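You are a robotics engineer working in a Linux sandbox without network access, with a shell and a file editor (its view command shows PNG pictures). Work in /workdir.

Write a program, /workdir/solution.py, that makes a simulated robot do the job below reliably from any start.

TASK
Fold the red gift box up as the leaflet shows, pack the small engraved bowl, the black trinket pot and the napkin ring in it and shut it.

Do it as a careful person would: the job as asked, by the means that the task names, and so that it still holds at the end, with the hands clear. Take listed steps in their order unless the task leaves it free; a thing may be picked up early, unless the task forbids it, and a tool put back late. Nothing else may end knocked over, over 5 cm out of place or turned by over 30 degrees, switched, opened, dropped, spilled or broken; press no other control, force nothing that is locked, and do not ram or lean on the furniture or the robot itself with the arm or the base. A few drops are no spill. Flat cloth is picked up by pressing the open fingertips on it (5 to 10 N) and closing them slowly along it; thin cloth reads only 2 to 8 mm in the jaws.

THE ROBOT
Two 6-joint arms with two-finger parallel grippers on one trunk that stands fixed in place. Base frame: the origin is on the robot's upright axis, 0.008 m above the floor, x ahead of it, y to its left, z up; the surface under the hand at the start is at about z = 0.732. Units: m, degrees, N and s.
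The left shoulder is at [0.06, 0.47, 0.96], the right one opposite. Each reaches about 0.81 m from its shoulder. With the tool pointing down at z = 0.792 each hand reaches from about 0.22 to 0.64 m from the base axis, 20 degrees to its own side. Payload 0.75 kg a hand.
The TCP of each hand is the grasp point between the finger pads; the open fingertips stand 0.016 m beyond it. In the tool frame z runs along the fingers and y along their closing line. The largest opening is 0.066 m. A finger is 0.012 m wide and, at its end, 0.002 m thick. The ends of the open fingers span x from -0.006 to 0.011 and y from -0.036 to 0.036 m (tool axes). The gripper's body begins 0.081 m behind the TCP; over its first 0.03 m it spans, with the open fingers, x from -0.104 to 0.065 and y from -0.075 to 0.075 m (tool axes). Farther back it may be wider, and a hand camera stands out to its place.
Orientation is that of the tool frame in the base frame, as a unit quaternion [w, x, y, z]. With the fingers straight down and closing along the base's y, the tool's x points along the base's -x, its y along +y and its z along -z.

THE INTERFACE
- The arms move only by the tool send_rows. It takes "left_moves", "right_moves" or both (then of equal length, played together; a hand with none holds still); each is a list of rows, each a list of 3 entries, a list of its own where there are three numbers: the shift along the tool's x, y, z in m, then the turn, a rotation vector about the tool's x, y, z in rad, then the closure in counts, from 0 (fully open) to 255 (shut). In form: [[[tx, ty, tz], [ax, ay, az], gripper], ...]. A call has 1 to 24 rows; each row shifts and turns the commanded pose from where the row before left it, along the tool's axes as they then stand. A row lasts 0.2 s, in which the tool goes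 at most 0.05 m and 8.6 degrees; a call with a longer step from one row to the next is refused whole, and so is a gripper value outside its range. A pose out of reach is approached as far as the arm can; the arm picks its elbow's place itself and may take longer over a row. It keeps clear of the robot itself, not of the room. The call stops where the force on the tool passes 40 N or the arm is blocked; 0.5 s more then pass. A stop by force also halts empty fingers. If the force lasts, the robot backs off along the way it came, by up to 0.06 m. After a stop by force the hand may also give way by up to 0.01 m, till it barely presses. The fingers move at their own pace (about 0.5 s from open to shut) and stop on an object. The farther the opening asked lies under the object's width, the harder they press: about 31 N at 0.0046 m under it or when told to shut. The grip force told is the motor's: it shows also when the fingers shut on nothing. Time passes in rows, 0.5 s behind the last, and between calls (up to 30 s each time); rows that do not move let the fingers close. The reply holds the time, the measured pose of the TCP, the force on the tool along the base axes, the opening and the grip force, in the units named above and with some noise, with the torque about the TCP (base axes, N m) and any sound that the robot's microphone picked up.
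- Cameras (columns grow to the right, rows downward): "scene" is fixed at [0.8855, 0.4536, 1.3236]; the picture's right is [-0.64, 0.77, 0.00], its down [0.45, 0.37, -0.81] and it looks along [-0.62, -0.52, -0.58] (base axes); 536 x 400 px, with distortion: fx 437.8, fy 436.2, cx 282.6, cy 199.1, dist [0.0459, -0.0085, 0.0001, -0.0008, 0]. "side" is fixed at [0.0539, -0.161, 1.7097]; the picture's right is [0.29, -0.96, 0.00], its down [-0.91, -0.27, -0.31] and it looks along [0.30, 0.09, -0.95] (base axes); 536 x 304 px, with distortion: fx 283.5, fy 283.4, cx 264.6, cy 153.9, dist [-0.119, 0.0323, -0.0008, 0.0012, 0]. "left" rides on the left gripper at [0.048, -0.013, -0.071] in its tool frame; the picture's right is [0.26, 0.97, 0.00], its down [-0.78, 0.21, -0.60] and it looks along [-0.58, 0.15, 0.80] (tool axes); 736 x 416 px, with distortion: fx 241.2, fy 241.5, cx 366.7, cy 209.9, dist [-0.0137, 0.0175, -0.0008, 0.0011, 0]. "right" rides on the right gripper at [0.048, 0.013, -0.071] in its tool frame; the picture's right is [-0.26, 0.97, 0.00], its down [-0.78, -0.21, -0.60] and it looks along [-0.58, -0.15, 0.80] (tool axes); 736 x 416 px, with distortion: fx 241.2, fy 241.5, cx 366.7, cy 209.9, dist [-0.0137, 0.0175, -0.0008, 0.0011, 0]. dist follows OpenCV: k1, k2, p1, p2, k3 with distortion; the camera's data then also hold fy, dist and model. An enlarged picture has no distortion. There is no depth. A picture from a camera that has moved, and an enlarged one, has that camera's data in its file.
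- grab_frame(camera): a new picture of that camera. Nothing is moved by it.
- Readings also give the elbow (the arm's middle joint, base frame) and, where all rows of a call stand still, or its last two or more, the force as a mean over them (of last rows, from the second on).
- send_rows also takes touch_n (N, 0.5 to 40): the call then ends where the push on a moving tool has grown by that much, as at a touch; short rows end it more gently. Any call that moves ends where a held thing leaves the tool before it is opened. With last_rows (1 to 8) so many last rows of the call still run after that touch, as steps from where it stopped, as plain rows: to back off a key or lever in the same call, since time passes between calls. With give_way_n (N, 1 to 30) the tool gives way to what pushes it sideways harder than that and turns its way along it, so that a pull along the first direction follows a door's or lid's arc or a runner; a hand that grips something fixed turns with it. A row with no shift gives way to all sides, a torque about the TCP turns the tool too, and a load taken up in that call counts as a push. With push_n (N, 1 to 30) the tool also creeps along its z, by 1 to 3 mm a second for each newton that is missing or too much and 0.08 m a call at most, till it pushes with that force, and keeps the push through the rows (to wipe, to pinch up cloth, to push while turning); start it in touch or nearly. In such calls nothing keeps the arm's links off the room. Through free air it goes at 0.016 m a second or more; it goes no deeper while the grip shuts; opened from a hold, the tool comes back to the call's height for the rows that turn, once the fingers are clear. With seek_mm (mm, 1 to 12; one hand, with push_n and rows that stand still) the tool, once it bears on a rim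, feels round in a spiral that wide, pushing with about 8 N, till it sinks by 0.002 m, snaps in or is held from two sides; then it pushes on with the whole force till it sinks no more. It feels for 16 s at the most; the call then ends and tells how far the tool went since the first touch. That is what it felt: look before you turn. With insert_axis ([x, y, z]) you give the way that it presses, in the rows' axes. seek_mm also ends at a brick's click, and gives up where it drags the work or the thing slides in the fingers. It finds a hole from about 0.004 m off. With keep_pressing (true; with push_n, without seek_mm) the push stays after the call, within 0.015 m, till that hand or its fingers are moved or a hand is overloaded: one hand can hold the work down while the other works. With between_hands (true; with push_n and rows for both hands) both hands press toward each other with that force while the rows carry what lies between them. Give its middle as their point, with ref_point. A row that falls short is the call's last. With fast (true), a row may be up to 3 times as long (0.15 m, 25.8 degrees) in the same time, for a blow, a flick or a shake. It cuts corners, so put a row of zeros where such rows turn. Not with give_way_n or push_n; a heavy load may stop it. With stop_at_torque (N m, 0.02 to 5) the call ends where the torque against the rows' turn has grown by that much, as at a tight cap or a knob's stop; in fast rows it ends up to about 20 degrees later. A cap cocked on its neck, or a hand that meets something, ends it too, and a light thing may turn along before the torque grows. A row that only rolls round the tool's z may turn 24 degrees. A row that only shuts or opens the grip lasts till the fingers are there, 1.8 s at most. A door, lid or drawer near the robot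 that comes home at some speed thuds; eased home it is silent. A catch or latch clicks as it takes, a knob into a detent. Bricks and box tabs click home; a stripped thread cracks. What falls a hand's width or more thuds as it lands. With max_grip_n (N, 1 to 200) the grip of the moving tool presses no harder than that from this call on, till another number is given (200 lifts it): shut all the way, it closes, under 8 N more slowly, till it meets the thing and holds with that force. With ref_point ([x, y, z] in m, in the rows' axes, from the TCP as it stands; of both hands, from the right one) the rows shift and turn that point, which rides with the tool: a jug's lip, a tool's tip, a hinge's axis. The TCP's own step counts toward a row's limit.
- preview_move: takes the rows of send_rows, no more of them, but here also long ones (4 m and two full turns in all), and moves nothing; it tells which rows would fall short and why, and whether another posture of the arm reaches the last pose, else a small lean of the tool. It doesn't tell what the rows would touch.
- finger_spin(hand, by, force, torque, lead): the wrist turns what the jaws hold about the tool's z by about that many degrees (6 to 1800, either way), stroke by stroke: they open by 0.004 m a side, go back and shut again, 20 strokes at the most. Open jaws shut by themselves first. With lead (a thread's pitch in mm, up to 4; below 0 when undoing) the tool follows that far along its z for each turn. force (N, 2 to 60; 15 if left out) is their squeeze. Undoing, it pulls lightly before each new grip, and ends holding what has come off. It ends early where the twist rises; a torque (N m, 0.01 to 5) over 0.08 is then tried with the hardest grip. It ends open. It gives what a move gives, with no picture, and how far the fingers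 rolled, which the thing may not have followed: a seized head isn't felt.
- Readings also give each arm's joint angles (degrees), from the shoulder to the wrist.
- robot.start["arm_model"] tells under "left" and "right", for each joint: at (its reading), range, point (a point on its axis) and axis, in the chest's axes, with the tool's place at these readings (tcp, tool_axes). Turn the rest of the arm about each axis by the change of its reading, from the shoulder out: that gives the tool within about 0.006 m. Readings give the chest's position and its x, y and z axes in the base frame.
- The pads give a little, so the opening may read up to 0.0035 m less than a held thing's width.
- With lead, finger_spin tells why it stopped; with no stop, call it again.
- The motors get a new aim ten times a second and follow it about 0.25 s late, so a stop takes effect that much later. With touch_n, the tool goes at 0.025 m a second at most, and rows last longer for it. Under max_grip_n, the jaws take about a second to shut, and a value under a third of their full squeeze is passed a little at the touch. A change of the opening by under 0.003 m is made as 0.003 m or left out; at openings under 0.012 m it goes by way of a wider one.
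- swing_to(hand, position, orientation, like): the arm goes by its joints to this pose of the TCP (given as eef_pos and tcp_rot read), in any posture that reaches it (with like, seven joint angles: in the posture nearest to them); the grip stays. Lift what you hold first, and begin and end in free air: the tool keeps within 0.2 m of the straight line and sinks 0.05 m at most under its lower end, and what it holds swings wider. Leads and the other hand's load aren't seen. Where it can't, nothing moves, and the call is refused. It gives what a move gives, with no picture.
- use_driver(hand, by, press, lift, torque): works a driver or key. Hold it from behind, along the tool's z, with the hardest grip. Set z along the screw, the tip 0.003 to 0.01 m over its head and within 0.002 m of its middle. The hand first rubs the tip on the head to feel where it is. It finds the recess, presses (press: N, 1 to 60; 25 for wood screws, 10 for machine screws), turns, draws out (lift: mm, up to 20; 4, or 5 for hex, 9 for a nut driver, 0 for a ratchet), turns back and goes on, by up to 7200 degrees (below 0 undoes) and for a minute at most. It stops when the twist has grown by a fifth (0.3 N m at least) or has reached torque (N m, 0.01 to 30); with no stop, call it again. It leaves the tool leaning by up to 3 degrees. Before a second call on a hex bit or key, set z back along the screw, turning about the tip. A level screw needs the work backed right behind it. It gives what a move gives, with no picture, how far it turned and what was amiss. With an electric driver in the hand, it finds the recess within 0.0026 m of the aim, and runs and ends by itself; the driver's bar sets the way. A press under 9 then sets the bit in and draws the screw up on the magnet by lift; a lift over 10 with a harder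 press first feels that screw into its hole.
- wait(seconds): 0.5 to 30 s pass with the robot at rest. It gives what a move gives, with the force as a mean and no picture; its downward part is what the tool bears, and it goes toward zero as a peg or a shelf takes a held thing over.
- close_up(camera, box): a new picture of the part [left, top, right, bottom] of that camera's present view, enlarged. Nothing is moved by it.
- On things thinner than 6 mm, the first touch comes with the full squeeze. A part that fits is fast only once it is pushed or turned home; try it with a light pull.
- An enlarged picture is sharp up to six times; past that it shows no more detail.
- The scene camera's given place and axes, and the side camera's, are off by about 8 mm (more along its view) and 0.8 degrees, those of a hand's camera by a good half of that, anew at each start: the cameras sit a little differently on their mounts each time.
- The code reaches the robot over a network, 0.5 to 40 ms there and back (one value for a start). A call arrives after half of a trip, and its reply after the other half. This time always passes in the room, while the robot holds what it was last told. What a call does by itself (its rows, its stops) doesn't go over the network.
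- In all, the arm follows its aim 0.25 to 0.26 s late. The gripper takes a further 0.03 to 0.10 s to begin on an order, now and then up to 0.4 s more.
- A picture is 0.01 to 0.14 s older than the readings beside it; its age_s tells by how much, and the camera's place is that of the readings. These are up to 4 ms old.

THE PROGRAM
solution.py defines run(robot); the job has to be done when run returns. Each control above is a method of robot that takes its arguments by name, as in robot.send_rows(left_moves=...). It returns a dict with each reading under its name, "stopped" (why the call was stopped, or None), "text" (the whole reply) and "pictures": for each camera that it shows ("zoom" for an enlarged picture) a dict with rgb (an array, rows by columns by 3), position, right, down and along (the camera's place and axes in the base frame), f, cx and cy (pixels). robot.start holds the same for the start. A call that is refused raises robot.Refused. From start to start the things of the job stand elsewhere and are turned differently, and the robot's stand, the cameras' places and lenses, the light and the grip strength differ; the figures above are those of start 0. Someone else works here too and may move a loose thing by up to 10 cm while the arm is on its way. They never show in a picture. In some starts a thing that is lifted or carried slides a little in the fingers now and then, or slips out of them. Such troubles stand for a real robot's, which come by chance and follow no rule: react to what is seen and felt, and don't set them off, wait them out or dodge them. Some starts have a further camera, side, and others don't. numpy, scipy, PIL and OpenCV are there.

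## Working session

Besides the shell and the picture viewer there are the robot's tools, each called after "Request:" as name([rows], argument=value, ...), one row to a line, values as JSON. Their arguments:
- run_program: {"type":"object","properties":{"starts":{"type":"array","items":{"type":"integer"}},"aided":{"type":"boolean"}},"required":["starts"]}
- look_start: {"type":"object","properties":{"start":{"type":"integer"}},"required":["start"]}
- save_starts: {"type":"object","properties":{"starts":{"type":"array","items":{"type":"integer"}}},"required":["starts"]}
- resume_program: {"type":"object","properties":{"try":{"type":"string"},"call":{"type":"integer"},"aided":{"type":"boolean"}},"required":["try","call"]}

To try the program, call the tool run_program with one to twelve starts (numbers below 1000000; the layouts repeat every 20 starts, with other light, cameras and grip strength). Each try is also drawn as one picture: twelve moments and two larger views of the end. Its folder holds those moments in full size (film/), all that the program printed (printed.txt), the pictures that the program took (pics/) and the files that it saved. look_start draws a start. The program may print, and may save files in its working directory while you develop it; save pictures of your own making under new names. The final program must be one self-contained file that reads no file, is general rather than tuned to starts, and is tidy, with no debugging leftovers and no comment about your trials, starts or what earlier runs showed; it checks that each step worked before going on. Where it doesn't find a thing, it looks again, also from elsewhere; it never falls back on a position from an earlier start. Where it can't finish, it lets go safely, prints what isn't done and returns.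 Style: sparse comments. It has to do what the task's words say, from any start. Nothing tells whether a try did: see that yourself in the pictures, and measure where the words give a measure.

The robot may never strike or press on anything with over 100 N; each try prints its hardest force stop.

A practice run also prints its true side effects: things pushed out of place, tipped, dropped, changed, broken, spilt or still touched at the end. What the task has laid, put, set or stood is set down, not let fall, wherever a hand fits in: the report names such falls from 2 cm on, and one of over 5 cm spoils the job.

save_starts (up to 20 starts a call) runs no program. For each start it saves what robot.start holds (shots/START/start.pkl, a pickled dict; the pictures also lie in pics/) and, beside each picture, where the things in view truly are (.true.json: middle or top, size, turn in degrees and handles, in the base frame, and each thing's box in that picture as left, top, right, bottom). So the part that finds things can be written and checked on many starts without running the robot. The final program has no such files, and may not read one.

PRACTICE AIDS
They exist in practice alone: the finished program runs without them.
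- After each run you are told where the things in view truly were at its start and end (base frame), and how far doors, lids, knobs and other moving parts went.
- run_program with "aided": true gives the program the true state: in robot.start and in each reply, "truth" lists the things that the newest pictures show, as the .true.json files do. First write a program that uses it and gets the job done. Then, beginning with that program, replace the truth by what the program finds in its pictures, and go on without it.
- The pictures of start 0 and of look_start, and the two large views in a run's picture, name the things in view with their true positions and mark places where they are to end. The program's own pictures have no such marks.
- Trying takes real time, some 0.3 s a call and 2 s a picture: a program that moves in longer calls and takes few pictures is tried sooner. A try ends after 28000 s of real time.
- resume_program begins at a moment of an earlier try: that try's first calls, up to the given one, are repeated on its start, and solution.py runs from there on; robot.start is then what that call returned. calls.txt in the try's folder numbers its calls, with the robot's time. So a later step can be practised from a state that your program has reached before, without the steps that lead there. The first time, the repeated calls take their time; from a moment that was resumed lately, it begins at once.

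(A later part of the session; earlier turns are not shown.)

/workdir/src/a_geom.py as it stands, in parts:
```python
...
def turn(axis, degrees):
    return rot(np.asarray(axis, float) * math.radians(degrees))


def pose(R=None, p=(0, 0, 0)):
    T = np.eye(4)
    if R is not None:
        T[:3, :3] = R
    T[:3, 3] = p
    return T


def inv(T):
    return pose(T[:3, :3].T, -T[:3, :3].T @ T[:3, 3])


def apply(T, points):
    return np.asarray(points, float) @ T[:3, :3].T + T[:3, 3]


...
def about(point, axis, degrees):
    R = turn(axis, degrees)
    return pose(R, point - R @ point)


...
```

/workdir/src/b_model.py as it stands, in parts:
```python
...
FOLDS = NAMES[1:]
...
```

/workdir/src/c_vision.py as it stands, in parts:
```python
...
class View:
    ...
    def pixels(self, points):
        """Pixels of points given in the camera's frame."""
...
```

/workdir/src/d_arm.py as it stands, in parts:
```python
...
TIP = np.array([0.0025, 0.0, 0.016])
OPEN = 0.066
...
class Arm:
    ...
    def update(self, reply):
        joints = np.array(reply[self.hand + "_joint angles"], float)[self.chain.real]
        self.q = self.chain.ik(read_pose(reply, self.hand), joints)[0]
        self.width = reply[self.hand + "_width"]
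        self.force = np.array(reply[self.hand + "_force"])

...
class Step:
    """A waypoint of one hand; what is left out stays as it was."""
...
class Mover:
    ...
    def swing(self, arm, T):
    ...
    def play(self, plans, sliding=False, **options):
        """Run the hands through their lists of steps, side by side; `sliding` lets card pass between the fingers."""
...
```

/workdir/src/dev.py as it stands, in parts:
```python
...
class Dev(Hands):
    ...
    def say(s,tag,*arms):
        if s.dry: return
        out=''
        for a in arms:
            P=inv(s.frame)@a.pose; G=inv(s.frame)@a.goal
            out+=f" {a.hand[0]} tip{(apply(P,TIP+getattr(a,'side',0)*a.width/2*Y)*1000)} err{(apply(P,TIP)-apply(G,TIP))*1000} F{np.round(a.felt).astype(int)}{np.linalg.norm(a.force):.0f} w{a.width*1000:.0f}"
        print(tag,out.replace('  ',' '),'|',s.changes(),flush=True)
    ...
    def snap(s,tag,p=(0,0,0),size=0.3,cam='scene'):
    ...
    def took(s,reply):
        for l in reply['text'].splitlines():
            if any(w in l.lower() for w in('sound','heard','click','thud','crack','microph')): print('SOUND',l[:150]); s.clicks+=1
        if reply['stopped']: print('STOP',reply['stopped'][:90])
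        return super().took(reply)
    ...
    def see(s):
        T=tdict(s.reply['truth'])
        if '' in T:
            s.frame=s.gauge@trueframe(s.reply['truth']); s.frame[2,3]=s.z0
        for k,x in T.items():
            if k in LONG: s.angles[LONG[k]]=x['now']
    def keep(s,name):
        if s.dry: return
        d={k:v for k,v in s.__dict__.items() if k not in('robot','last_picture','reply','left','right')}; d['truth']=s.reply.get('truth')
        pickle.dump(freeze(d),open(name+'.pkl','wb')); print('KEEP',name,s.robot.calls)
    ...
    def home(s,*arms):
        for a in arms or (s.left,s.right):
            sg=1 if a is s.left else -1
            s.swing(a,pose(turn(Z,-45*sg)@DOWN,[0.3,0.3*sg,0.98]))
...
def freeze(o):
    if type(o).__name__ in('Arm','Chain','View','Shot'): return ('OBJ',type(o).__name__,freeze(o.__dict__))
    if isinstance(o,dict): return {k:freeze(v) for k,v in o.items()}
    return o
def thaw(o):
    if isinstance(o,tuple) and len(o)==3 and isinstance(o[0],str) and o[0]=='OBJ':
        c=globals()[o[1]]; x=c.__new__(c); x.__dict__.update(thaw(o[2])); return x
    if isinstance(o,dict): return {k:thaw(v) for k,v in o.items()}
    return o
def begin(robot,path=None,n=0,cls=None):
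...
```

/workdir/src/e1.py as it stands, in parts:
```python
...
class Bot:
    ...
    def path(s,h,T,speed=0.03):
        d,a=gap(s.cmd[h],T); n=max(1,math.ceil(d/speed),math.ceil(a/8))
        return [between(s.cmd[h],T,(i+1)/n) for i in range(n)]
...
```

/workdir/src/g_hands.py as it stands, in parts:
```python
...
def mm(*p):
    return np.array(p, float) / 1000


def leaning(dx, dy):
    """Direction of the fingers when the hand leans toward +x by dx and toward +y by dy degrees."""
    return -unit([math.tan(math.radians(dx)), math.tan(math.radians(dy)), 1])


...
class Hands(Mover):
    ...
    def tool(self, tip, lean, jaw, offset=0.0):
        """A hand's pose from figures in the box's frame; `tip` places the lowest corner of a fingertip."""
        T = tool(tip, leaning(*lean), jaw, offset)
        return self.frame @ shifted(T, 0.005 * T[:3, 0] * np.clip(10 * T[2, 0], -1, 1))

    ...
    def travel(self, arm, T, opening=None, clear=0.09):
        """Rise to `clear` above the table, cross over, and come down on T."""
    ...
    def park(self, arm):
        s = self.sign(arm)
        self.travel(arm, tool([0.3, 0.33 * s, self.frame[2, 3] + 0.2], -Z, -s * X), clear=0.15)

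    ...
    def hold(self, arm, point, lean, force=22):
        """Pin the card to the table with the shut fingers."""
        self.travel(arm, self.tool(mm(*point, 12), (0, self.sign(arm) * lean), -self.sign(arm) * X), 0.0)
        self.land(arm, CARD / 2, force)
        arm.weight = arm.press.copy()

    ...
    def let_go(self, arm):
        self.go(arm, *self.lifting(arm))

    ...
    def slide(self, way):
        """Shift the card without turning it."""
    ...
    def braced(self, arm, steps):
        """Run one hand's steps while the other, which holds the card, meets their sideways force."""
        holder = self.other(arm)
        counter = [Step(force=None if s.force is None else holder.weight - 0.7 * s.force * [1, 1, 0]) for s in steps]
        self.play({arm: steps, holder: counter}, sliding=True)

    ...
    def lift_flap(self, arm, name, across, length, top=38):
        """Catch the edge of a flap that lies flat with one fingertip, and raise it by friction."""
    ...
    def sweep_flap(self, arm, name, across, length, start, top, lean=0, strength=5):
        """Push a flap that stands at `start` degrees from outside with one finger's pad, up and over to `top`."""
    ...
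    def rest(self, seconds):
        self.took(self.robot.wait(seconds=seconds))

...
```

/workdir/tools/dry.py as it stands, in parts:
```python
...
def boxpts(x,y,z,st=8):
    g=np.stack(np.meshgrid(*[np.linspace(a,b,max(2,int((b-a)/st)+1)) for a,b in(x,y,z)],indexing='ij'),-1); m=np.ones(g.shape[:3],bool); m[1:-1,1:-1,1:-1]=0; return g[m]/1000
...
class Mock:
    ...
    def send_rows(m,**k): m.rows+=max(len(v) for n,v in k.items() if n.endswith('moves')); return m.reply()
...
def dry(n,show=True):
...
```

Request:
resume_program(try="054_start11", call=209, aided=true)

```text
start 11: the program ran to its end; ended at 585 s after 18 calls; force stops 0; side effects: none; picture: runs/056_start11/film.png
truly, at the start (base frame, m): red gift box middle [0.422, 0.003, 0.742], turned -14.0 degrees; small engraved bowl middle [0.322, -0.313, 0.752], turned -149.0 degrees; red gift box inside top [0.422, 0.005, 0.744], turned -14.0 degrees; black trinket pot middle [0.232, -0.185, 0.752], turned -84.0 degrees; napkin ring middle [0.5, -0.292, 0.753], turned -84.0 degrees; red gift box left side middle [0.303, 0.034, 0.742], turned to 0.0 degrees (shut 90.0, open 0.0); red gift box left front ear middle [0.275, -0.075, 0.742], turned to -0.0 degrees (shut 90.0, open 0.0); red gift box inner wall middle [0.379, -0.164, 0.742], turned to -0.0 degrees (shut 90.0, open 0.0); red gift box left back ear middle [0.331, 0.143, 0.742], turned to 0.0 degrees (shut 90.0, open 0.0); red gift box front wall middle [0.394, -0.106, 0.742], turned to -0.0 degrees (shut 90.0, open 0.0); red gift box wall top middle [0.387, -0.135, 0.742], turned to -0.0 degrees (shut 90.0, open 0.0); red gift box back wall middle [0.45, 0.113, 0.742], turned to -0.0 degrees (shut 90.0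, open 0.0); red gift box left lid wing middle [0.368, 0.249, 0.742], turned to 0.0 degrees (shut 90.0, open 0.0); red gift box right front ear middle [0.513, -0.136, 0.742], turned to -0.0 degrees (shut 90.0, open 0.0); red gift box right side middle [0.541, -0.027, 0.742], turned to 0.0 degrees (shut 90.0, open 0.0); red gift box lid middle [0.477, 0.218, 0.742], turned to 0.0 degrees (shut 90.0, open 0.0)
truly, at the end (base frame, m): red gift box middle [0.34, 0.059, 0.742], turned -5.0 degrees; small engraved bowl middle [0.322, -0.313, 0.752], turned -149.0 degrees; red gift box inside top [0.341, 0.061, 0.744], turned -5.0 degrees; black trinket pot middle [0.232, -0.185, 0.752], turned -84.0 degrees; napkin ring middle [0.5, -0.292, 0.753], turned -84.0 degrees; red gift box left lid wing middle [0.248, 0.293, 0.742], turned to 0.0 degrees (shut 90.0, open 0.0); red gift box lid middle [0.36, 0.28, 0.742], turned to 0.0 degrees (shut 90.0, open 0.0); red gift box lid flap middle [0.369, 0.383, 0.742], turned to 0.0 degrees (shut 90.0, open 0.0); red gift box left back ear middle [0.28, 0.154, 0.769], turned to 78.9 degrees (shut 90.0, open 0.0); red gift box back wall middle [0.35, 0.172, 0.742], turned to -0.0 degrees (shut 90.0, open 0.0); red gift box right lid wing middle [0.472, 0.273, 0.742], turned to 0.0 degrees (shut 90.0, open 0.0); red gift box right back ear middle [0.416, 0.141, 0.769], turned to 81.5 degrees (shut 90.0, open 0.0); red gift box left side middle [0.244, 0.068, 0.769], turned to 89.4 degrees (shut 90.0, open 0.0); red gift box wall top middle [0.333, -0.024, 0.795], turned to 91.1 degrees (shut 90.0, open 0.0); red gift box front wall middle [0.333, -0.027, 0.769], turned to 89.5 degrees (shut 90.0, open 0.0); red gift box right side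 middle [0.437, 0.051, 0.769], turned to 89.4 degrees (shut 90.0, open 0.0)
truly, parts that move: red gift box left side turns from 90 (shut) to 0 (open) degrees: 0 at the start, 0 to 90 on the way, 89.4 at the end; red gift box left front ear turns from 90 (shut) to 0 (open) degrees: -0 at the start, -0 to 90.1 on the way, 89.6 at the end; red gift box inner wall turns from 90 (shut) to 0 (open) degrees: -0 at the start, -0 to 110 on the way, 88.1 at the end; red gift box left back ear turns from 90 (shut) to 0 (open) degrees: 0 at the start, 0 to 78.9 on the way, 78.9 at the end; red gift box front wall turns from 90 (shut) to 0 (open) degrees: -0 at the start, -0 to 90.5 on the way, 89.5 at the end; red gift box wall top turns from 90 (shut) to 0 (open) degrees: -0 at the start, -0 to 96.4 on the way, 91.1 at the end; red gift box back wall turns from 90 (shut) to 0 (open) degrees: -0 at the start, -0 to -0 on the way, -0 at the end; red gift box left lid wing turns from 90 (shut) to 0 (open) degrees: 0 at the start, 0 to 0 on the way, 0 at the end
eased  r tip[ 49.1 -84.3 13.9] err[ 1. -4.3 -0.9] F[ 0 0 -5]8 w9 | F=90 I=107 T=73 box[340,59,742]y-5t0 fBE=82 fS=88 nBE=79 nFE=90 nS=88
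over  l tip[-54.7 -84.5 71.8] err[0.3 1. 1.7] F[ 1 -7 -10]3 w0 | I=106 T=74 box[341,59,742]y-5t0
press5  l tip[-56.4 -82.8 55.9] err[-1.4 2.8 -1.7] F[ 5 -11 -28]8 w0 | I=105 T=76 fS=89 nS=89
SOUND heard: click, click
press12  l tip[-57.1 -80.6 54.6] err[-2.1 4.9 -3.1] F[ 4 -11 -30]13 w0 | I=99 T=81
press20  l tip[-57.2 -80.  54.2] err[-2.2 5.5 -3.4] F[ 1 -8 -28]21 w0 | I=97 T=83
press26  l tip[-58.5 -77.6 52.8] err[-3.5 7.9 -4.8] F[ 3 -12 -39]25 w0 | I=93 T=87
clock: 540.4
left_eef_pos: [0.2727, -0.0039, 0.8064]
left_tcp_rot: [-0.107, -0.667, 0.717, -0.175]
left_force: [7.9, -9.1, 22.1]
left_wrist_torque: [-0.4, -0.03, 0.07]
left_width: 0.0
left_grip_force: 25.7
left_joint angles: [63.5, 32.4, 0.0, 97.3, 12.9, 27.9, 139.1]
left_elbow: [0.1539, 0.281, 1.18
rest  l tip[-58.6 -76.8 52.3] err[-3.6 8.7 -5.3] F[ 4 -13 -42]25 w0 | I=90 T=90 box[340,59,742]y-5t0
KEEP j 218
open  r tip[ 48.3 -82.9 11.4] err[ 1.2 -2.8 -3.4] F[-1 -1 -5]6 w30 | I=88 T=91
off  l tip[-56.4 -75.9 74.3] err[2.3 0.7 2.2] F[0 0 1]5 w0 | 
up  r tip[ 48.2 -82.5 79.6] err[ 1.1 -2.4 -5.2] F[ 0 0 -4]3 w30 | 
later  | 
KEEP k 226
```

```bash
cd /workdir && ls runs/056_start11 runs/056_start11/film; cat runs/056_start11/calls.txt | tail -19
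```

```text
runs/056_start11:
calls.txt
film
film.png
j.pkl
k.pkl
pics
printed.txt
s000.jpg
solution.py

runs/056_start11/film:
00_521s.png
01_521s.png
02_550s.png
03_550s.png
04_550s.png
05_550s.png
06_580s.png
07_580s.png
08_580s.png
09_580s.png
10_585s.png
11_585s.png
209 526.5 s wait
210 527.7 s send_rows
211 529.2 s wait
212 530.6 s send_rows
213 533.9 s send_rows
214 535.9 s send_rows
215 537.7 s send_rows
216 539.0 s send_rows
217 540.4 s send_rows
218 547.9 s wait
219 549.7 s send_rows
220 551.2 s wait
221 552.5 s send_rows
222 555.1 s wait
223 558.4 s send_rows
224 559.8 s send_rows
225 580.3 s wait
226 584.8 s send_rows
227 584.9 s close_up
```

View /workdir/runs/056_start11/film.png

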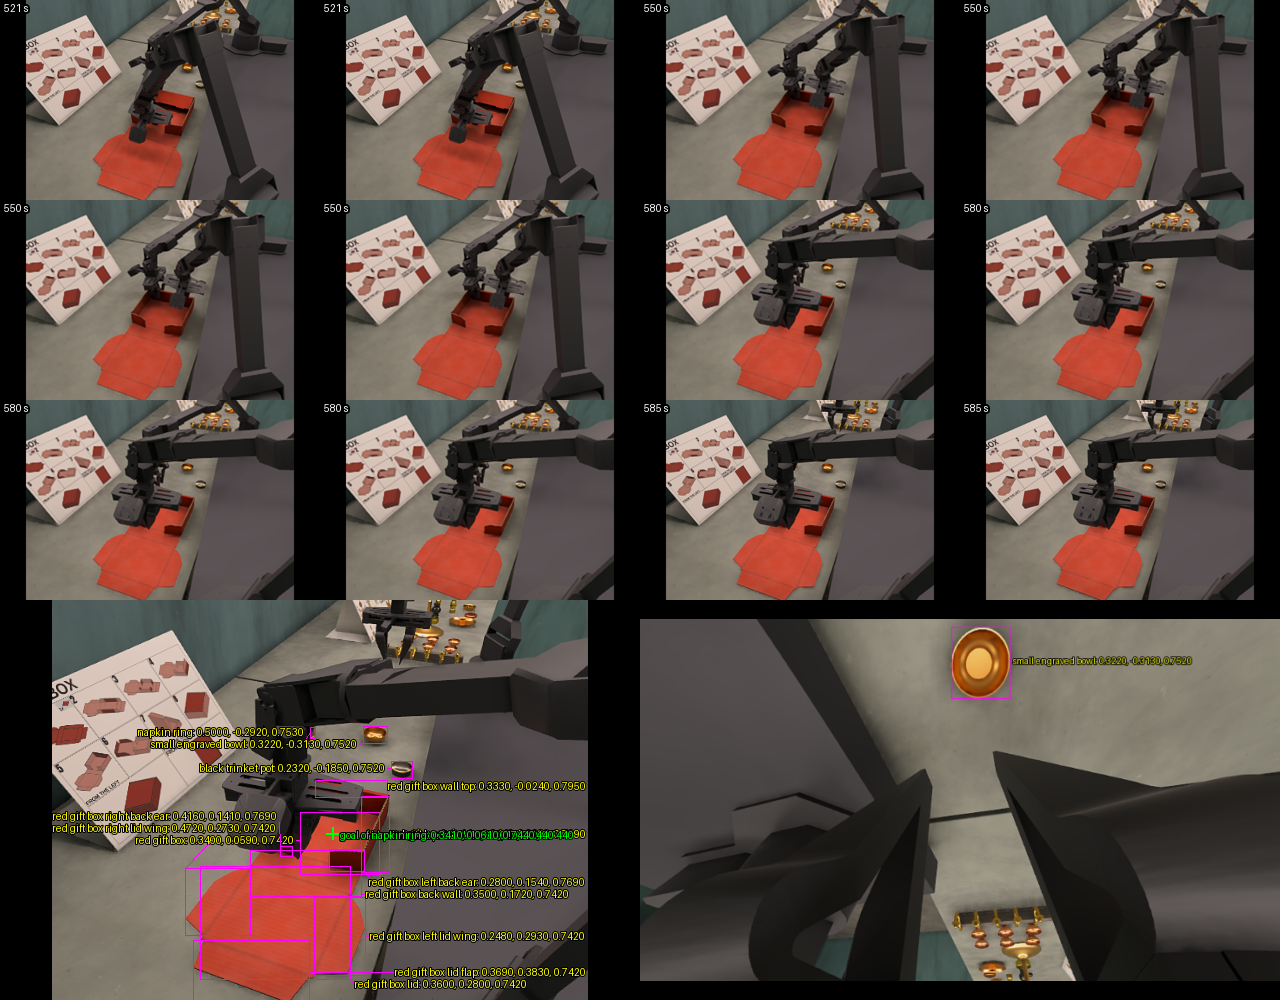

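```bash
cd /workdir && python3 -c "
import cv2
a=cv2.imread('runs/056_start11/film/02_550s.png'); print(a.shape)
h,w=a.shape[:2]
c=a[0:int(h*.65),int(w*.3):int(w*.8)]
c=cv2.resize(c,None,fx=3,fy=3,interpolation=cv2.INTER_CUBIC)
c=(255*(c/255.)**.6).astype('uint8')
cv2.imwrite('/tmp/a.png',c)"
```

```text
(400, 640, 3)
```

View /tmp/a.png

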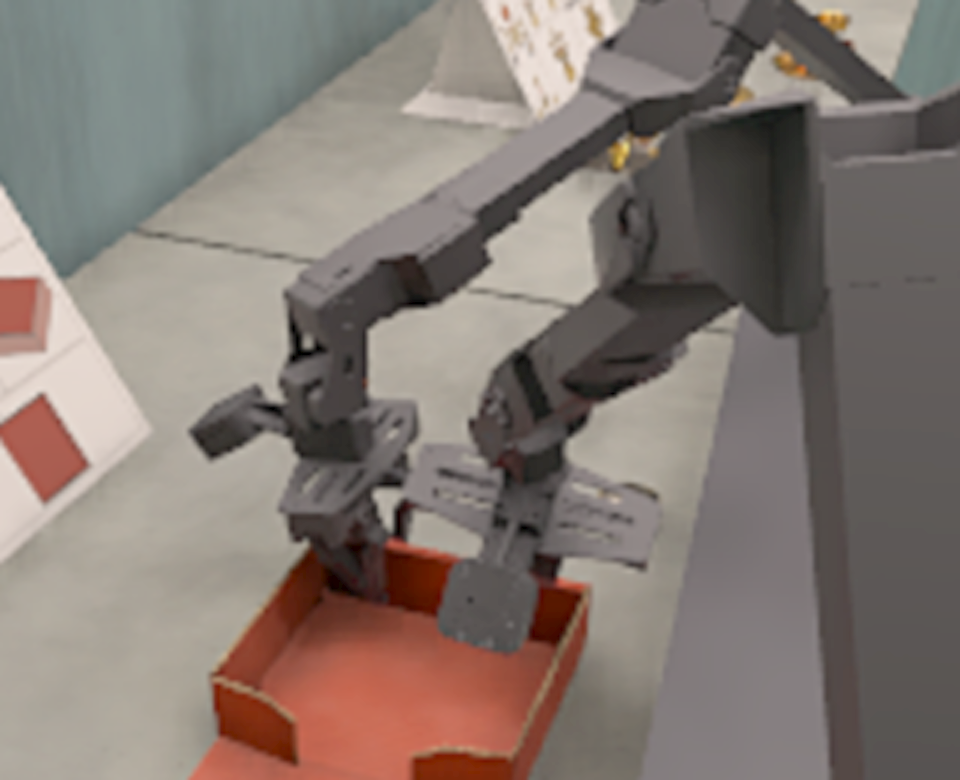

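```bash
cd /workdir
cat > src/x.py <<'E'
from dev import *  # BUILD-DROP
def grip(s,a,w,**o):
    s.took(s.robot.send_rows(**{a.hand+'_moves':[[[0,0,0],[0,0,0],round(255*(1-w/OPEN))]]},**o)); a.opening=w; s.rest(1)
def run(robot):
    s=begin(robot,'054*/g',209); L,R=s.left,s.right; L.side=0; R.side=0
    if s.dry: s.frame=pose(turn(Z,-7),[.34,.06,s.z0]); s.angles.update({k:88 for k in FOLDS if 'side' in k or 'ear' in k or k in('front','top','inner')}); s.hold(L,(5,55),28); s.travel(R,s.tool(mm(53,-83,14),(9,0),Y),.01)
    s.phase='press'
    s.let_go(L); s.park(L); s.say('free',R)
    ax=s.frame[:3,0]
    def roll(d,f): s.play({R:[Step(about(apply(R.goal,TIP),ax,-d)@R.goal,force=-f*Z,speed=0.003),Step()]},sliding=True); s.say(f'roll{d}',R)
    roll(4,5); roll(4,5)
    if not s.clicks:
        grip(s,R,0,max_grip_n=3); roll(-13,3); grip(s,R,0,max_grip_n=25); s.say('shut',R)
        roll(5,5); roll(4,5); roll(4,5)
    if not s.clicks:
        grip(s,R,0,max_grip_n=8)
        for f in (10,18,26): s.play({R:[Step(force=-f*Z),Step()]},sliding=True); s.say(f'down{f}',R)
    grip(s,R,0.03,max_grip_n=200); s.say('open',R)
E
./b [11] | grep -v 'fing=.$'
```

```text
11  run travel : lfing=2 rfing=1 rreach=21
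11 press run  : rreach=2
11 press roll  : rreach=2
11 rows 120
```

Request:
resume_program(try="054_start11", call=209, aided=true)

```text
start 11: the program ran to its end; ended at 549 s after 14 calls; force stops 0; side effects: none; picture: runs/057_start11/film.png
truly, at the start (base frame, m): red gift box middle [0.422, 0.003, 0.742], turned -14.0 degrees; small engraved bowl middle [0.322, -0.313, 0.752], turned -149.0 degrees; red gift box inside top [0.422, 0.005, 0.744], turned -14.0 degrees; black trinket pot middle [0.232, -0.185, 0.752], turned -84.0 degrees; napkin ring middle [0.5, -0.292, 0.753], turned -84.0 degrees; red gift box left side middle [0.303, 0.034, 0.742], turned to 0.0 degrees (shut 90.0, open 0.0); red gift box left front ear middle [0.275, -0.075, 0.742], turned to -0.0 degrees (shut 90.0, open 0.0); red gift box inner wall middle [0.379, -0.164, 0.742], turned to -0.0 degrees (shut 90.0, open 0.0); red gift box left back ear middle [0.331, 0.143, 0.742], turned to 0.0 degrees (shut 90.0, open 0.0); red gift box front wall middle [0.394, -0.106, 0.742], turned to -0.0 degrees (shut 90.0, open 0.0); red gift box wall top middle [0.387, -0.135, 0.742], turned to -0.0 degrees (shut 90.0, open 0.0); red gift box back wall middle [0.45, 0.113, 0.742], turned to -0.0 degrees (shut 90.0, open 0.0); red gift box left lid wing middle [0.368, 0.249, 0.742], turned to 0.0 degrees (shut 90.0, open 0.0); red gift box right front ear middle [0.513, -0.136, 0.742], turned to -0.0 degrees (shut 90.0, open 0.0); red gift box right side middle [0.541, -0.027, 0.742], turned to 0.0 degrees (shut 90.0, open 0.0); red gift box lid middle [0.477, 0.218, 0.742], turned to 0.0 degrees (shut 90.0, open 0.0)
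truly, at the end (base frame, m): red gift box middle [0.344, 0.06, 0.742], turned -5.0 degrees; small engraved bowl middle [0.322, -0.313, 0.752], turned -149.0 degrees; red gift box inside top [0.344, 0.062, 0.744], turned -5.0 degrees; black trinket pot middle [0.232, -0.185, 0.752], turned -84.0 degrees; napkin ring middle [0.5, -0.292, 0.753], turned -84.0 degrees; red gift box inner wall middle [0.337, -0.019, 0.77], turned to 99.6 degrees (shut 90.0, open 0.0); red gift box front wall middle [0.336, -0.026, 0.769], turned to 89.6 degrees (shut 90.0, open 0.0); red gift box wall top middle [0.336, -0.023, 0.796], turned to 79.5 degrees (shut 90.0, open 0.0); red gift box right side middle [0.441, 0.051, 0.769], turned to 88.8 degrees (shut 90.0, open 0.0); red gift box left side middle [0.247, 0.069, 0.769], turned to 88.8 degrees (shut 90.0, open 0.0); red gift box right back ear middle [0.42, 0.141, 0.769], turned to 81.4 degrees (shut 90.0, open 0.0); red gift box back wall middle [0.354, 0.173, 0.742], turned to -0.0 degrees (shut 90.0, open 0.0); red gift box left back ear middle [0.284, 0.155, 0.769], turned to 78.8 degrees (shut 90.0, open 0.0); red gift box left lid wing middle [0.252, 0.294, 0.742], turned to 0.0 degrees (shut 90.0, open 0.0); red gift box lid middle [0.364, 0.281, 0.742], turned to 0.0 degrees (shut 90.0, open 0.0); red gift box lid flap middle [0.374, 0.384, 0.742], turned to 0.1 degrees (shut 90.0, open 0.0)
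truly, parts that move: red gift box left side turns from 90 (shut) to 0 (open) degrees: 0 at the start, 0 to 90 on the way, 88.8 at the end; red gift box left front ear turns from 90 (shut) to 0 (open) degrees: -0 at the start, -0 to 90 on the way, 89.6 at the end; red gift box inner wall turns from 90 (shut) to 0 (open) degrees: -0 at the start, -0 to 110 on the way, 99.6 at the end; red gift box left back ear turns from 90 (shut) to 0 (open) degrees: 0 at the start, 0 to 78.9 on the way, 78.8 at the end; red gift box front wall turns from 90 (shut) to 0 (open) degrees: -0 at the start, -0 to 90.5 on the way, 89.6 at the end; red gift box wall top turns from 90 (shut) to 0 (open) degrees: -0 at the start, -0 to 96.4 on the way, 79.5 at the end; red gift box back wall turns from 90 (shut) to 0 (open) degrees: -0 at the start, -2.4 to 0.8 on the way, -0 at the end; red gift box left lid wing turns from 90 (shut) to 0 (open) degrees: 0 at the start, 0 to 0 on the way, 0 at the end
free  r tip[ 48.7 -84.2 14.4] err[ 0.7 -4.2 -0.4] F[ 0 1 -6]13 w8 | F=90 I=110 T=70 box[340,59,742]y-5t0 fBE=82 fS=88 nBE=79 nFE=90 nS=88
roll4  r tip[ 49.9 -82.9 14.1] err[ 1.9 -2.9 -0.7] F[-1 -2 4]16 w8 | I=106 T=74 box[341,60,742]y-5t0
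roll4  r tip[ 50.1 -81.6 14.1] err[ 2.1 -1.6 -0.7] F[ 0 -3 14]13 w9 | I=104 T=76 box[342,61,742]y-5t0 fS=89 nS=89
roll-13  r tip[ 49.5 -83.2 11.8] err[ 1.5 -3.2 -3. ] F[-1 -1 3]12 w11 | I=102 T=77 box[342,59,742]y-5t0
shut  r tip[ 49.6 -85.  11.6] err[ 1.5 -5. -3.2] F[-1 -1 3]4 w8 | B=-2 I=101 L=-1 T=80 box[342,59,747]y-5t3 fBE=81
SOUND heard: click, click
roll5  r tip[ 49.5 -84.8  9.5] err[ 1.4 -4.8 -5.3] F[-1 -1 -3]12 w8 | B=-0 I=100 L=-0 box[343,59,742]y-5t0
roll4  r tip[ 49.9 -84.3  9.3] err[ 1.9 -4.3 -5.5] F[-1 -2 7]13 w8 | 
roll4  r tip[ 50.7 -82.9 11.5] err[ 2.6 -2.9 -3.3] F[ 0 -2 11]14 w9 | B=1 box[344,60,743]y-5t1
open  r tip[ 50.4 -83.1  9.5] err[ 2.3 -3.1 -5.3] F[ 0 -2 15]4 w30 | B=-0 box[344,60,742]y-5t0
```

```bash
cd /workdir
cat > src/x.py <<'E'
from dev import *  # BUILD-DROP
def run(robot):
    s=begin(robot,'056*/k',226); L,R=s.left,s.right; L.side=0; R.side=0
    if s.dry: s.frame=pose(turn(Z,-7),[.34,.06,s.z0]); s.angles.update({k:88 for k in FOLDS if 'side' in k or 'ear' in k or k in('front','top','inner')})
    s.home()
    if not s.dry:
        shots=[]
        for jaw,lean in ((-X,0),(Y,0),(-X,60),(Y,60)):
            s.swing(L,tool([.36,.2,s.z0+.17],leaning(0,lean),jaw)); s.rest(1)
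            for cam in('side','scene'):
                sh=s.snap('h',apply(inv(s.frame)@L.pose,[0,0,-.08]),.42,cam); shots.append((freeze(sh.view),L.pose,L.width))
        pickle.dump(shots,open('hand.pkl','wb'))
        s.home(L)
    s.phase='slide'
    s.slide(np.array([.38,-.065,0])-s.frame[:3,3]*[1,1,0]); s.see(); s.say('slid')
    s.hold(R,(0,160),30); s.see(); s.say('hold',R); s.keep('l')
    for name,sg in(('near_wing',-1),('far_wing',1)):
        s.phase=name; L.side=-sg
        if s.lift_flap(L,name,.262,.046)<20: print('nolift'); break
        s.see()
        back=s.sweep_flap(L,name,.262,.046,max(8,s.angles[name]-3),160,lean=10); s.say('top',L)
        s.rest(7); s.braced(L,[Step(T,force=np.zeros(3),speed=0.01) for T in back[:-5]]); s.say('back',L)
    s.park(L); s.let_go(R); s.see(); s.keep('m')
    s.snap("w", (0, 0.12, 0.04), 0.55)
E
./b [11] | grep -v 'fing=.$'
```

```text
11 far_wing lift_flap  : lxmax=574
11 far_wing sweep_flap  : lxmax=573
11 rows 351
```

Request:
resume_program(try="056_start11", call=226, aided=true)

```text
start 11: the program crashed; ended at 635 s after 28 calls; force stops 0; side effects: bx box lid is still touched; picture: runs/058_start11/film.png
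truly, at the start (base frame, m): red gift box middle [0.422, 0.003, 0.742], turned -14.0 degrees; small engraved bowl middle [0.322, -0.313, 0.752], turned -149.0 degrees; red gift box inside top [0.422, 0.005, 0.744], turned -14.0 degrees; black trinket pot middle [0.232, -0.185, 0.752], turned -84.0 degrees; napkin ring middle [0.5, -0.292, 0.753], turned -84.0 degrees; red gift box left side middle [0.303, 0.034, 0.742], turned to 0.0 degrees (shut 90.0, open 0.0); red gift box left front ear middle [0.275, -0.075, 0.742], turned to -0.0 degrees (shut 90.0, open 0.0); red gift box inner wall middle [0.379, -0.164, 0.742], turned to -0.0 degrees (shut 90.0, open 0.0); red gift box left back ear middle [0.331, 0.143, 0.742], turned to 0.0 degrees (shut 90.0, open 0.0); red gift box front wall middle [0.394, -0.106, 0.742], turned to -0.0 degrees (shut 90.0, open 0.0); red gift box wall top middle [0.387, -0.135, 0.742], turned to -0.0 degrees (shut 90.0, open 0.0); red gift box back wall middle [0.45, 0.113, 0.742], turned to -0.0 degrees (shut 90.0, open 0.0); red gift box left lid wing middle [0.368, 0.249, 0.742], turned to 0.0 degrees (shut 90.0, open 0.0); red gift box right front ear middle [0.513, -0.136, 0.742], turned to -0.0 degrees (shut 90.0, open 0.0); red gift box right side middle [0.541, -0.027, 0.742], turned to 0.0 degrees (shut 90.0, open 0.0); red gift box lid middle [0.477, 0.218, 0.742], turned to 0.0 degrees (shut 90.0, open 0.0)
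truly, at the end (base frame, m): red gift box middle [0.367, -0.066, 0.742], turned 0.0 degrees; small engraved bowl middle [0.322, -0.313, 0.752], turned -149.0 degrees; red gift box inside top [0.367, -0.064, 0.744], turned 0.0 degrees; black trinket pot middle [0.232, -0.185, 0.752], turned -84.0 degrees; napkin ring middle [0.5, -0.292, 0.753], turned -84.0 degrees; red gift box back wall middle [0.368, 0.047, 0.742], turned to -0.0 degrees (shut 90.0, open 0.0); red gift box left lid wing middle [0.256, 0.16, 0.742], turned to 0.1 degrees (shut 90.0, open 0.0); red gift box lid middle [0.369, 0.155, 0.742], turned to 0.0 degrees (shut 90.0, open 0.0); red gift box left back ear middle [0.299, 0.024, 0.769], turned to 78.6 degrees (shut 90.0, open 0.0); red gift box right back ear middle [0.435, 0.021, 0.769], turned to 81.3 degrees (shut 90.0, open 0.0); red gift box lid flap middle [0.369, 0.259, 0.742], turned to 0.0 degrees (shut 90.0, open 0.0); red gift box right lid wing middle [0.481, 0.158, 0.742], turned to 0.1 degrees (shut 90.0, open 0.0); red gift box left side middle [0.27, -0.065, 0.769], turned to 89.4 degrees (shut 90.0, open 0.0); red gift box right side middle [0.463, -0.067, 0.769], turned to 89.4 degrees (shut 90.0, open 0.0); red gift box inner wall middle [0.366, -0.146, 0.769], turned to 88.1 degrees (shut 90.0, open 0.0); red gift box wall top middle [0.366, -0.15, 0.795], turned to 91.1 degrees (shut 90.0, open 0.0)
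truly, parts that move: red gift box left side turns from 90 (shut) to 0 (open) degrees: 0 at the start, 0 to 90 on the way, 89.4 at the end; red gift box left front ear turns from 90 (shut) to 0 (open) degrees: -0 at the start, -0 to 90.1 on the way, 89.6 at the end; red gift box inner wall turns from 90 (shut) to 0 (open) degrees: -0 at the start, -0 to 110 on the way, 88.1 at the end; red gift box left back ear turns from 90 (shut) to 0 (open) degrees: 0 at the start, 0 to 78.9 on the way, 78.6 at the end; red gift box front wall turns from 90 (shut) to 0 (open) degrees: -0 at the start, -0 to 90.5 on the way, 89.5 at the end; red gift box wall top turns from 90 (shut) to 0 (open) degrees: -0 at the start, -0 to 96.4 on the way, 91.1 at the end; red gift box back wall turns from 90 (shut) to 0 (open) degrees: -0 at the start, -0 to -0 on the way, -0 at the end; red gift box left lid wing turns from 90 (shut) to 0 (open) degrees: 0 at the start, 0 to 0.1 on the way, 0.1 at the end
rub  r tip[ 48.5 -178.7  2.5] err[ 1.4 -11.6  0.9] F[ 1 -3 -11]15 w0 | F=90 I=88 T=91 box[367,-64,742]y-1t0 fBE=81 fS=89 nBE=79 nFE=90 nS=89
slid  | box[367,-66,742]y0t0
hold  r tip[ -1. 164.7  4.7] err[-1.  0.4 0.6] F[ -2 -3 -15]28 w0 | 
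KEEP l 252
Traceback (most recent call last):
  File "solution.py", line 1025, in run
    if s.lift_flap(L,name,.262,.046)<20: print('nolift'); break
       ~~~~~~~~~~~^^^^^^^^^^^^^^^^^^
  File "solution.py", line 755, in lift_flap
    self.travel(arm, at(length + 0.005, 0, 0.01), OPEN)
    ~~~~~~~~~~~^^^^^^^^^^^^^^^^^^^^^^^^^^^^^^^^^^^^^^^^
  File "solution.py", line 646, in travel
    self.go(arm, *steps, Step(T, speed=0.02), Step())
    ~~~~~~~^^^^^^^^^^^^^^^^^^^^^^^^^^^^^^^^^^^^^^^^^^
  File "solution.py", line 399, in go
    self.play({arm: [s if isinstance(s, Step) else Step(s) for s in steps]}, **options)
    ~~~~~~~~~^^^^^^^^^^^^^^^^^^^^^^^^^^^^^^^^^^^^^^^^^^^^^^^^^^^^^^^^^^^^^^^^^^^^^^^^^^
  File "solution.py", line 376, in play
    raise Failed(stop or "a pose was out of reach")
<run_path>.Failed: a pose was out of reach
```

```bash
cd /workdir && cat > /tmp/h.py <<'E'
import sys,pickle; sys.path[:0]=['/workdir/src','/workdir/tools']
from dev import *
sh=pickle.load(open('runs/058_start11/hand.pkl','rb')); ims=[]
for v,T,w in sh:
    v=thaw(v); im=(255*(v.rgb[...,::-1]/255.)**.55).astype('uint8').copy()
    def px(P): return v.pixels(apply(inv(v.read)@T,np.array(P)/1000)).astype(int)
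    for z in(-81,-111):
        cv2.polylines(im,[px([[-104,-75,z],[65,-75,z],[65,75,z],[-104,75,z]])],True,(0,255,255),1)
    cv2.polylines(im,[px([[0,-33,16],[0,33,16],[0,0,16],[0,0,-200]])],False,(0,255,0),1)
    ims.append(cv2.resize(im,(480,int(480*im.shape[0]/im.shape[1]))))
a=np.hstack(ims[0::2]); b=np.hstack(ims[1::2]); cv2.imwrite('/tmp/a.png',np.vstack([a,b]))
E
python3 /tmp/h.py
```

```text
(no output)
```

View /tmp/a.png

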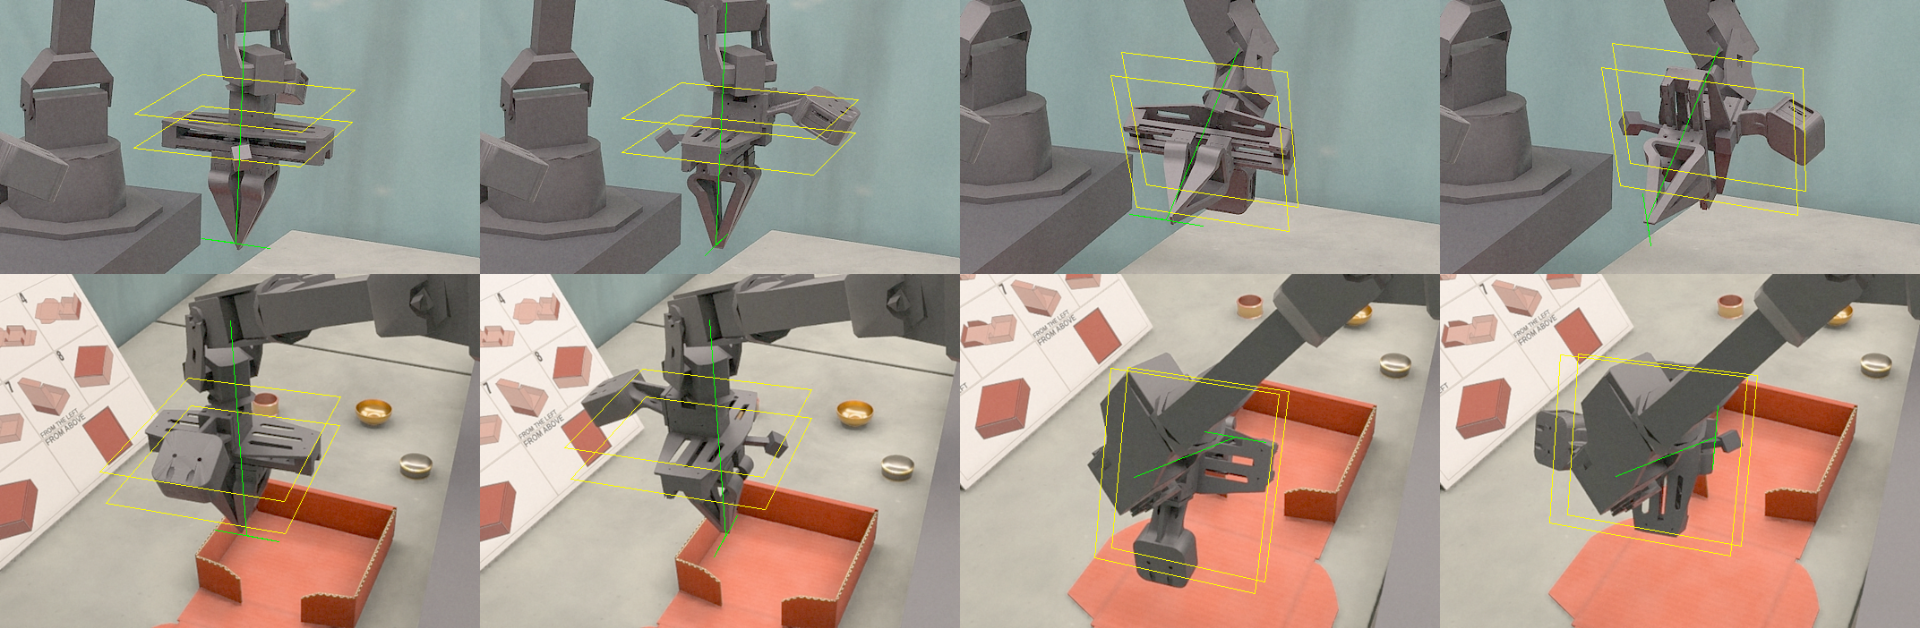

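```bash
cd /workdir && python3 - <<'E'
import re
t=open('tools/dry.py').read()
t=re.sub(r"BODY=np.vstack.*","BODY=np.vstack([boxpts((-20,20),(-77,77),(-98,-66)),boxpts((-28,28),(-40,40),(-98,-66)),boxpts((-110,-60),(-23,23),(-135,-85)),boxpts((-60,-20),(-15,15),(-130,-110)),boxpts((38,65),(-23,23),(-90,-62)),boxpts((-30,30),(-30,30),(-220,-98))])",t)
open('tools/dry.py','w').write(t)
E
cat > src/x.py <<'E'
from dev import *  # BUILD-DROP
def run(robot):
    s=begin(robot,'058*/l',252); L,R=s.left,s.right; L.side=0; R.side=0
    if s.dry: s.frame=pose(turn(Z,0),[.367,-.066,s.z0]); s.angles.update({k:88 for k in FOLDS if 'side' in k or 'ear' in k or k in('front','top','inner')}); s.hold(R,(0,160),30)
    s.phase='slide'; s.let_go(R)
    s.slide(np.array([.022,0,0])); s.see(); s.say('slid')
    s.hold(R,(0,160),30); s.see(); s.say('hold',R); s.keep('l')
    for name,sg in(('near_wing',-1),('far_wing',1)):
        s.phase=name; L.side=-sg
        if s.lift_flap(L,name,.262,.046)<20: print('nolift'); break
        s.see()
        back=s.sweep_flap(L,name,.262,.046,max(8,s.angles[name]-3),160,lean=10); s.say('top',L)
        s.rest(7); s.braced(L,[Step(T,force=np.zeros(3),speed=0.01) for T in back[:-5]]); s.say('back',L)
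    s.park(L); s.let_go(R); s.see(); s.keep('m')
    s.snap("w", (0, 0.12, 0.04), 0.55)
E
./b [11] | grep -v 'fing=.$'
```

```text
11  hold  : rbody=19
11 slide run  : rbody=22
11 slide hold  : rbody=19
11 near_wing lift_flap  : lplate=29 rbody=19
11 near_wing sweep_flap  : lplate=28 rbody=19
11 near_wing run  : rbody=19
11 far_wing lift_flap  : lxmax=556 rbody=19
11 far_wing sweep_flap  : lxmax=557 rbody=19
11 far_wing run  : rbody=19
11 rows 358
```

Request:
resume_program(try="058_start11", call=252, aided=true)

```text
start 11: the program ran to its end; ended at 703 s after 33 calls; force stops 0; side effects: none; picture: runs/059_start11/film.png
truly, at the start (base frame, m): red gift box middle [0.422, 0.003, 0.742], turned -14.0 degrees; small engraved bowl middle [0.322, -0.313, 0.752], turned -149.0 degrees; red gift box inside top [0.422, 0.005, 0.744], turned -14.0 degrees; black trinket pot middle [0.232, -0.185, 0.752], turned -84.0 degrees; napkin ring middle [0.5, -0.292, 0.753], turned -84.0 degrees; red gift box left side middle [0.303, 0.034, 0.742], turned to 0.0 degrees (shut 90.0, open 0.0); red gift box left front ear middle [0.275, -0.075, 0.742], turned to -0.0 degrees (shut 90.0, open 0.0); red gift box inner wall middle [0.379, -0.164, 0.742], turned to -0.0 degrees (shut 90.0, open 0.0); red gift box left back ear middle [0.331, 0.143, 0.742], turned to 0.0 degrees (shut 90.0, open 0.0); red gift box front wall middle [0.394, -0.106, 0.742], turned to -0.0 degrees (shut 90.0, open 0.0); red gift box wall top middle [0.387, -0.135, 0.742], turned to -0.0 degrees (shut 90.0, open 0.0); red gift box back wall middle [0.45, 0.113, 0.742], turned to -0.0 degrees (shut 90.0, open 0.0); red gift box left lid wing middle [0.368, 0.249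, 0.742], turned to 0.0 degrees (shut 90.0, open 0.0); red gift box right front ear middle [0.513, -0.136, 0.742], turned to -0.0 degrees (shut 90.0, open 0.0); red gift box right side middle [0.541, -0.027, 0.742], turned to 0.0 degrees (shut 90.0, open 0.0); red gift box lid middle [0.477, 0.218, 0.742], turned to 0.0 degrees (shut 90.0, open 0.0)
truly, at the end (base frame, m): red gift box middle [0.388, -0.07, 0.742], turned 1.0 degrees; small engraved bowl middle [0.322, -0.313, 0.752], turned -149.0 degrees; red gift box inside top [0.388, -0.068, 0.744], turned 1.0 degrees; black trinket pot middle [0.232, -0.185, 0.752], turned -84.0 degrees; napkin ring middle [0.5, -0.292, 0.753], turned -84.0 degrees; red gift box back wall middle [0.386, 0.044, 0.742], turned to -0.0 degrees (shut 90.0, open 0.0); red gift box lid middle [0.383, 0.152, 0.742], turned to 0.0 degrees (shut 90.0, open 0.0); red gift box right back ear middle [0.454, 0.019, 0.769], turned to 81.3 degrees (shut 90.0, open 0.0); red gift box left back ear middle [0.318, 0.018, 0.769], turned to 78.6 degrees (shut 90.0, open 0.0); red gift box left lid wing middle [0.294, 0.153, 0.763], turned to 97.2 degrees (shut 90.0, open 0.0); red gift box right lid wing middle [0.496, 0.157, 0.743], turned to 1.2 degrees (shut 90.0, open 0.0); red gift box lid flap middle [0.381, 0.255, 0.742], turned to 0.0 degrees (shut 90.0, open 0.0); red gift box right side middle [0.485, -0.068, 0.769], turned to 89.4 degrees (shut 90.0, open 0.0); red gift box left side middle [0.291, -0.072, 0.769], turned to 89.4 degrees (shut 90.0, open 0.0); red gift box inner wall middle [0.39, -0.149, 0.769], turned to 88.1 degrees (shut 90.0, open 0.0); red gift box wall top middle [0.39, -0.153, 0.795], turned to 91.1 degrees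 (shut 90.0, open 0.0)
truly, parts that move: red gift box left side turns from 90 (shut) to 0 (open) degrees: 0 at the start, 0 to 89.4 on the way, 89.4 at the end; red gift box left front ear turns from 90 (shut) to 0 (open) degrees: -0 at the start, -0 to -0 on the way, -0 at the end; red gift box inner wall turns from 90 (shut) to 0 (open) degrees: -0 at the start, -0 to 88.1 on the way, 88.1 at the end; red gift box left back ear turns from 90 (shut) to 0 (open) degrees: 0 at the start, 0 to 78.9 on the way, 78.6 at the end; red gift box front wall turns from 90 (shut) to 0 (open) degrees: -0 at the start, -0 to 89.5 on the way, 89.5 at the end; red gift box wall top turns from 90 (shut) to 0 (open) degrees: -0 at the start, -0 to 91.2 on the way, 91.1 at the end; red gift box back wall turns from 90 (shut) to 0 (open) degrees: -0 at the start, -0.1 to 0.1 on the way, -0 at the end; red gift box left lid wing turns from 90 (shut) to 0 (open) degrees: 0 at the start, 0 to 163.8 on the way, 97.2 at the end
rub  r tip[ 27.9 -44.  2.4] err[5.9 0.9 0.8] F[ 4 -1 -9]24 w0 | F=90 I=88 T=91 box[391,-66,742]y1t0 fBE=81 fS=89 nBE=79 nS=89
slid  | 
hold  r tip[ -1.4 162.9  4.7] err[-1.4 -0.5 0.6] F[ 0  1 -19]29 w0 | box[391,-65,742]y1t0
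KEEP l 259
edge  l tip[-142.  261.7  -1.1] err[-3.9 -1.1 0.8] F[ 12  1 -15]27 w66 | box[390,-66,742]y1t0
12,0/9; edge  l tip[-141.5 261.6  -1. ] err[-3.6 -1.  0.9] F[ 9 0 -8]19 w66 | box[390,-67,742]y1t0
48/-0 6,2/6; 47/10 4,1/6; 47/16 5,1/7; 47/26 6,1/8; 47/35 5,1/9; 46/47 6,0/11; lifted  l tip[-123.5 262.2  33.7] err[-5.9 -0.6 -3.7] F[4 0 8]17 w66 | box[387,-68,742]y0t0 nW=51
top  l tip[-60.2 257.1 12.9] err[-1.6 0. -1.9] F[2 2 0]8 w66 | box[387,-69,742]y0t0 nW=163
back  l tip[-113.3 257.4  31.7] err[0.4 0.2 0.2] F[ 2 -2 -7]7 w66 | nW=97
edge  l tip[133.4 263.7 -0.9] err[-4.7 1.5 1.7] F[-6 -1 -7]21 w66 | box[387,-68,742]y0t0
6,-1/9; edge  l tip[133.1 263.7 -0.8] err[-4.8 1.5 1.8] F[-5 -1 -2]15 w66 | 
39/5 lifted  l tip[130.5 266.3  3.2] err[-7.  3.9 0.1] F[-5 -1 0]13 w66 | box[389,-68,742]y1t0 fW=5
nolift
KEEP m 284
```

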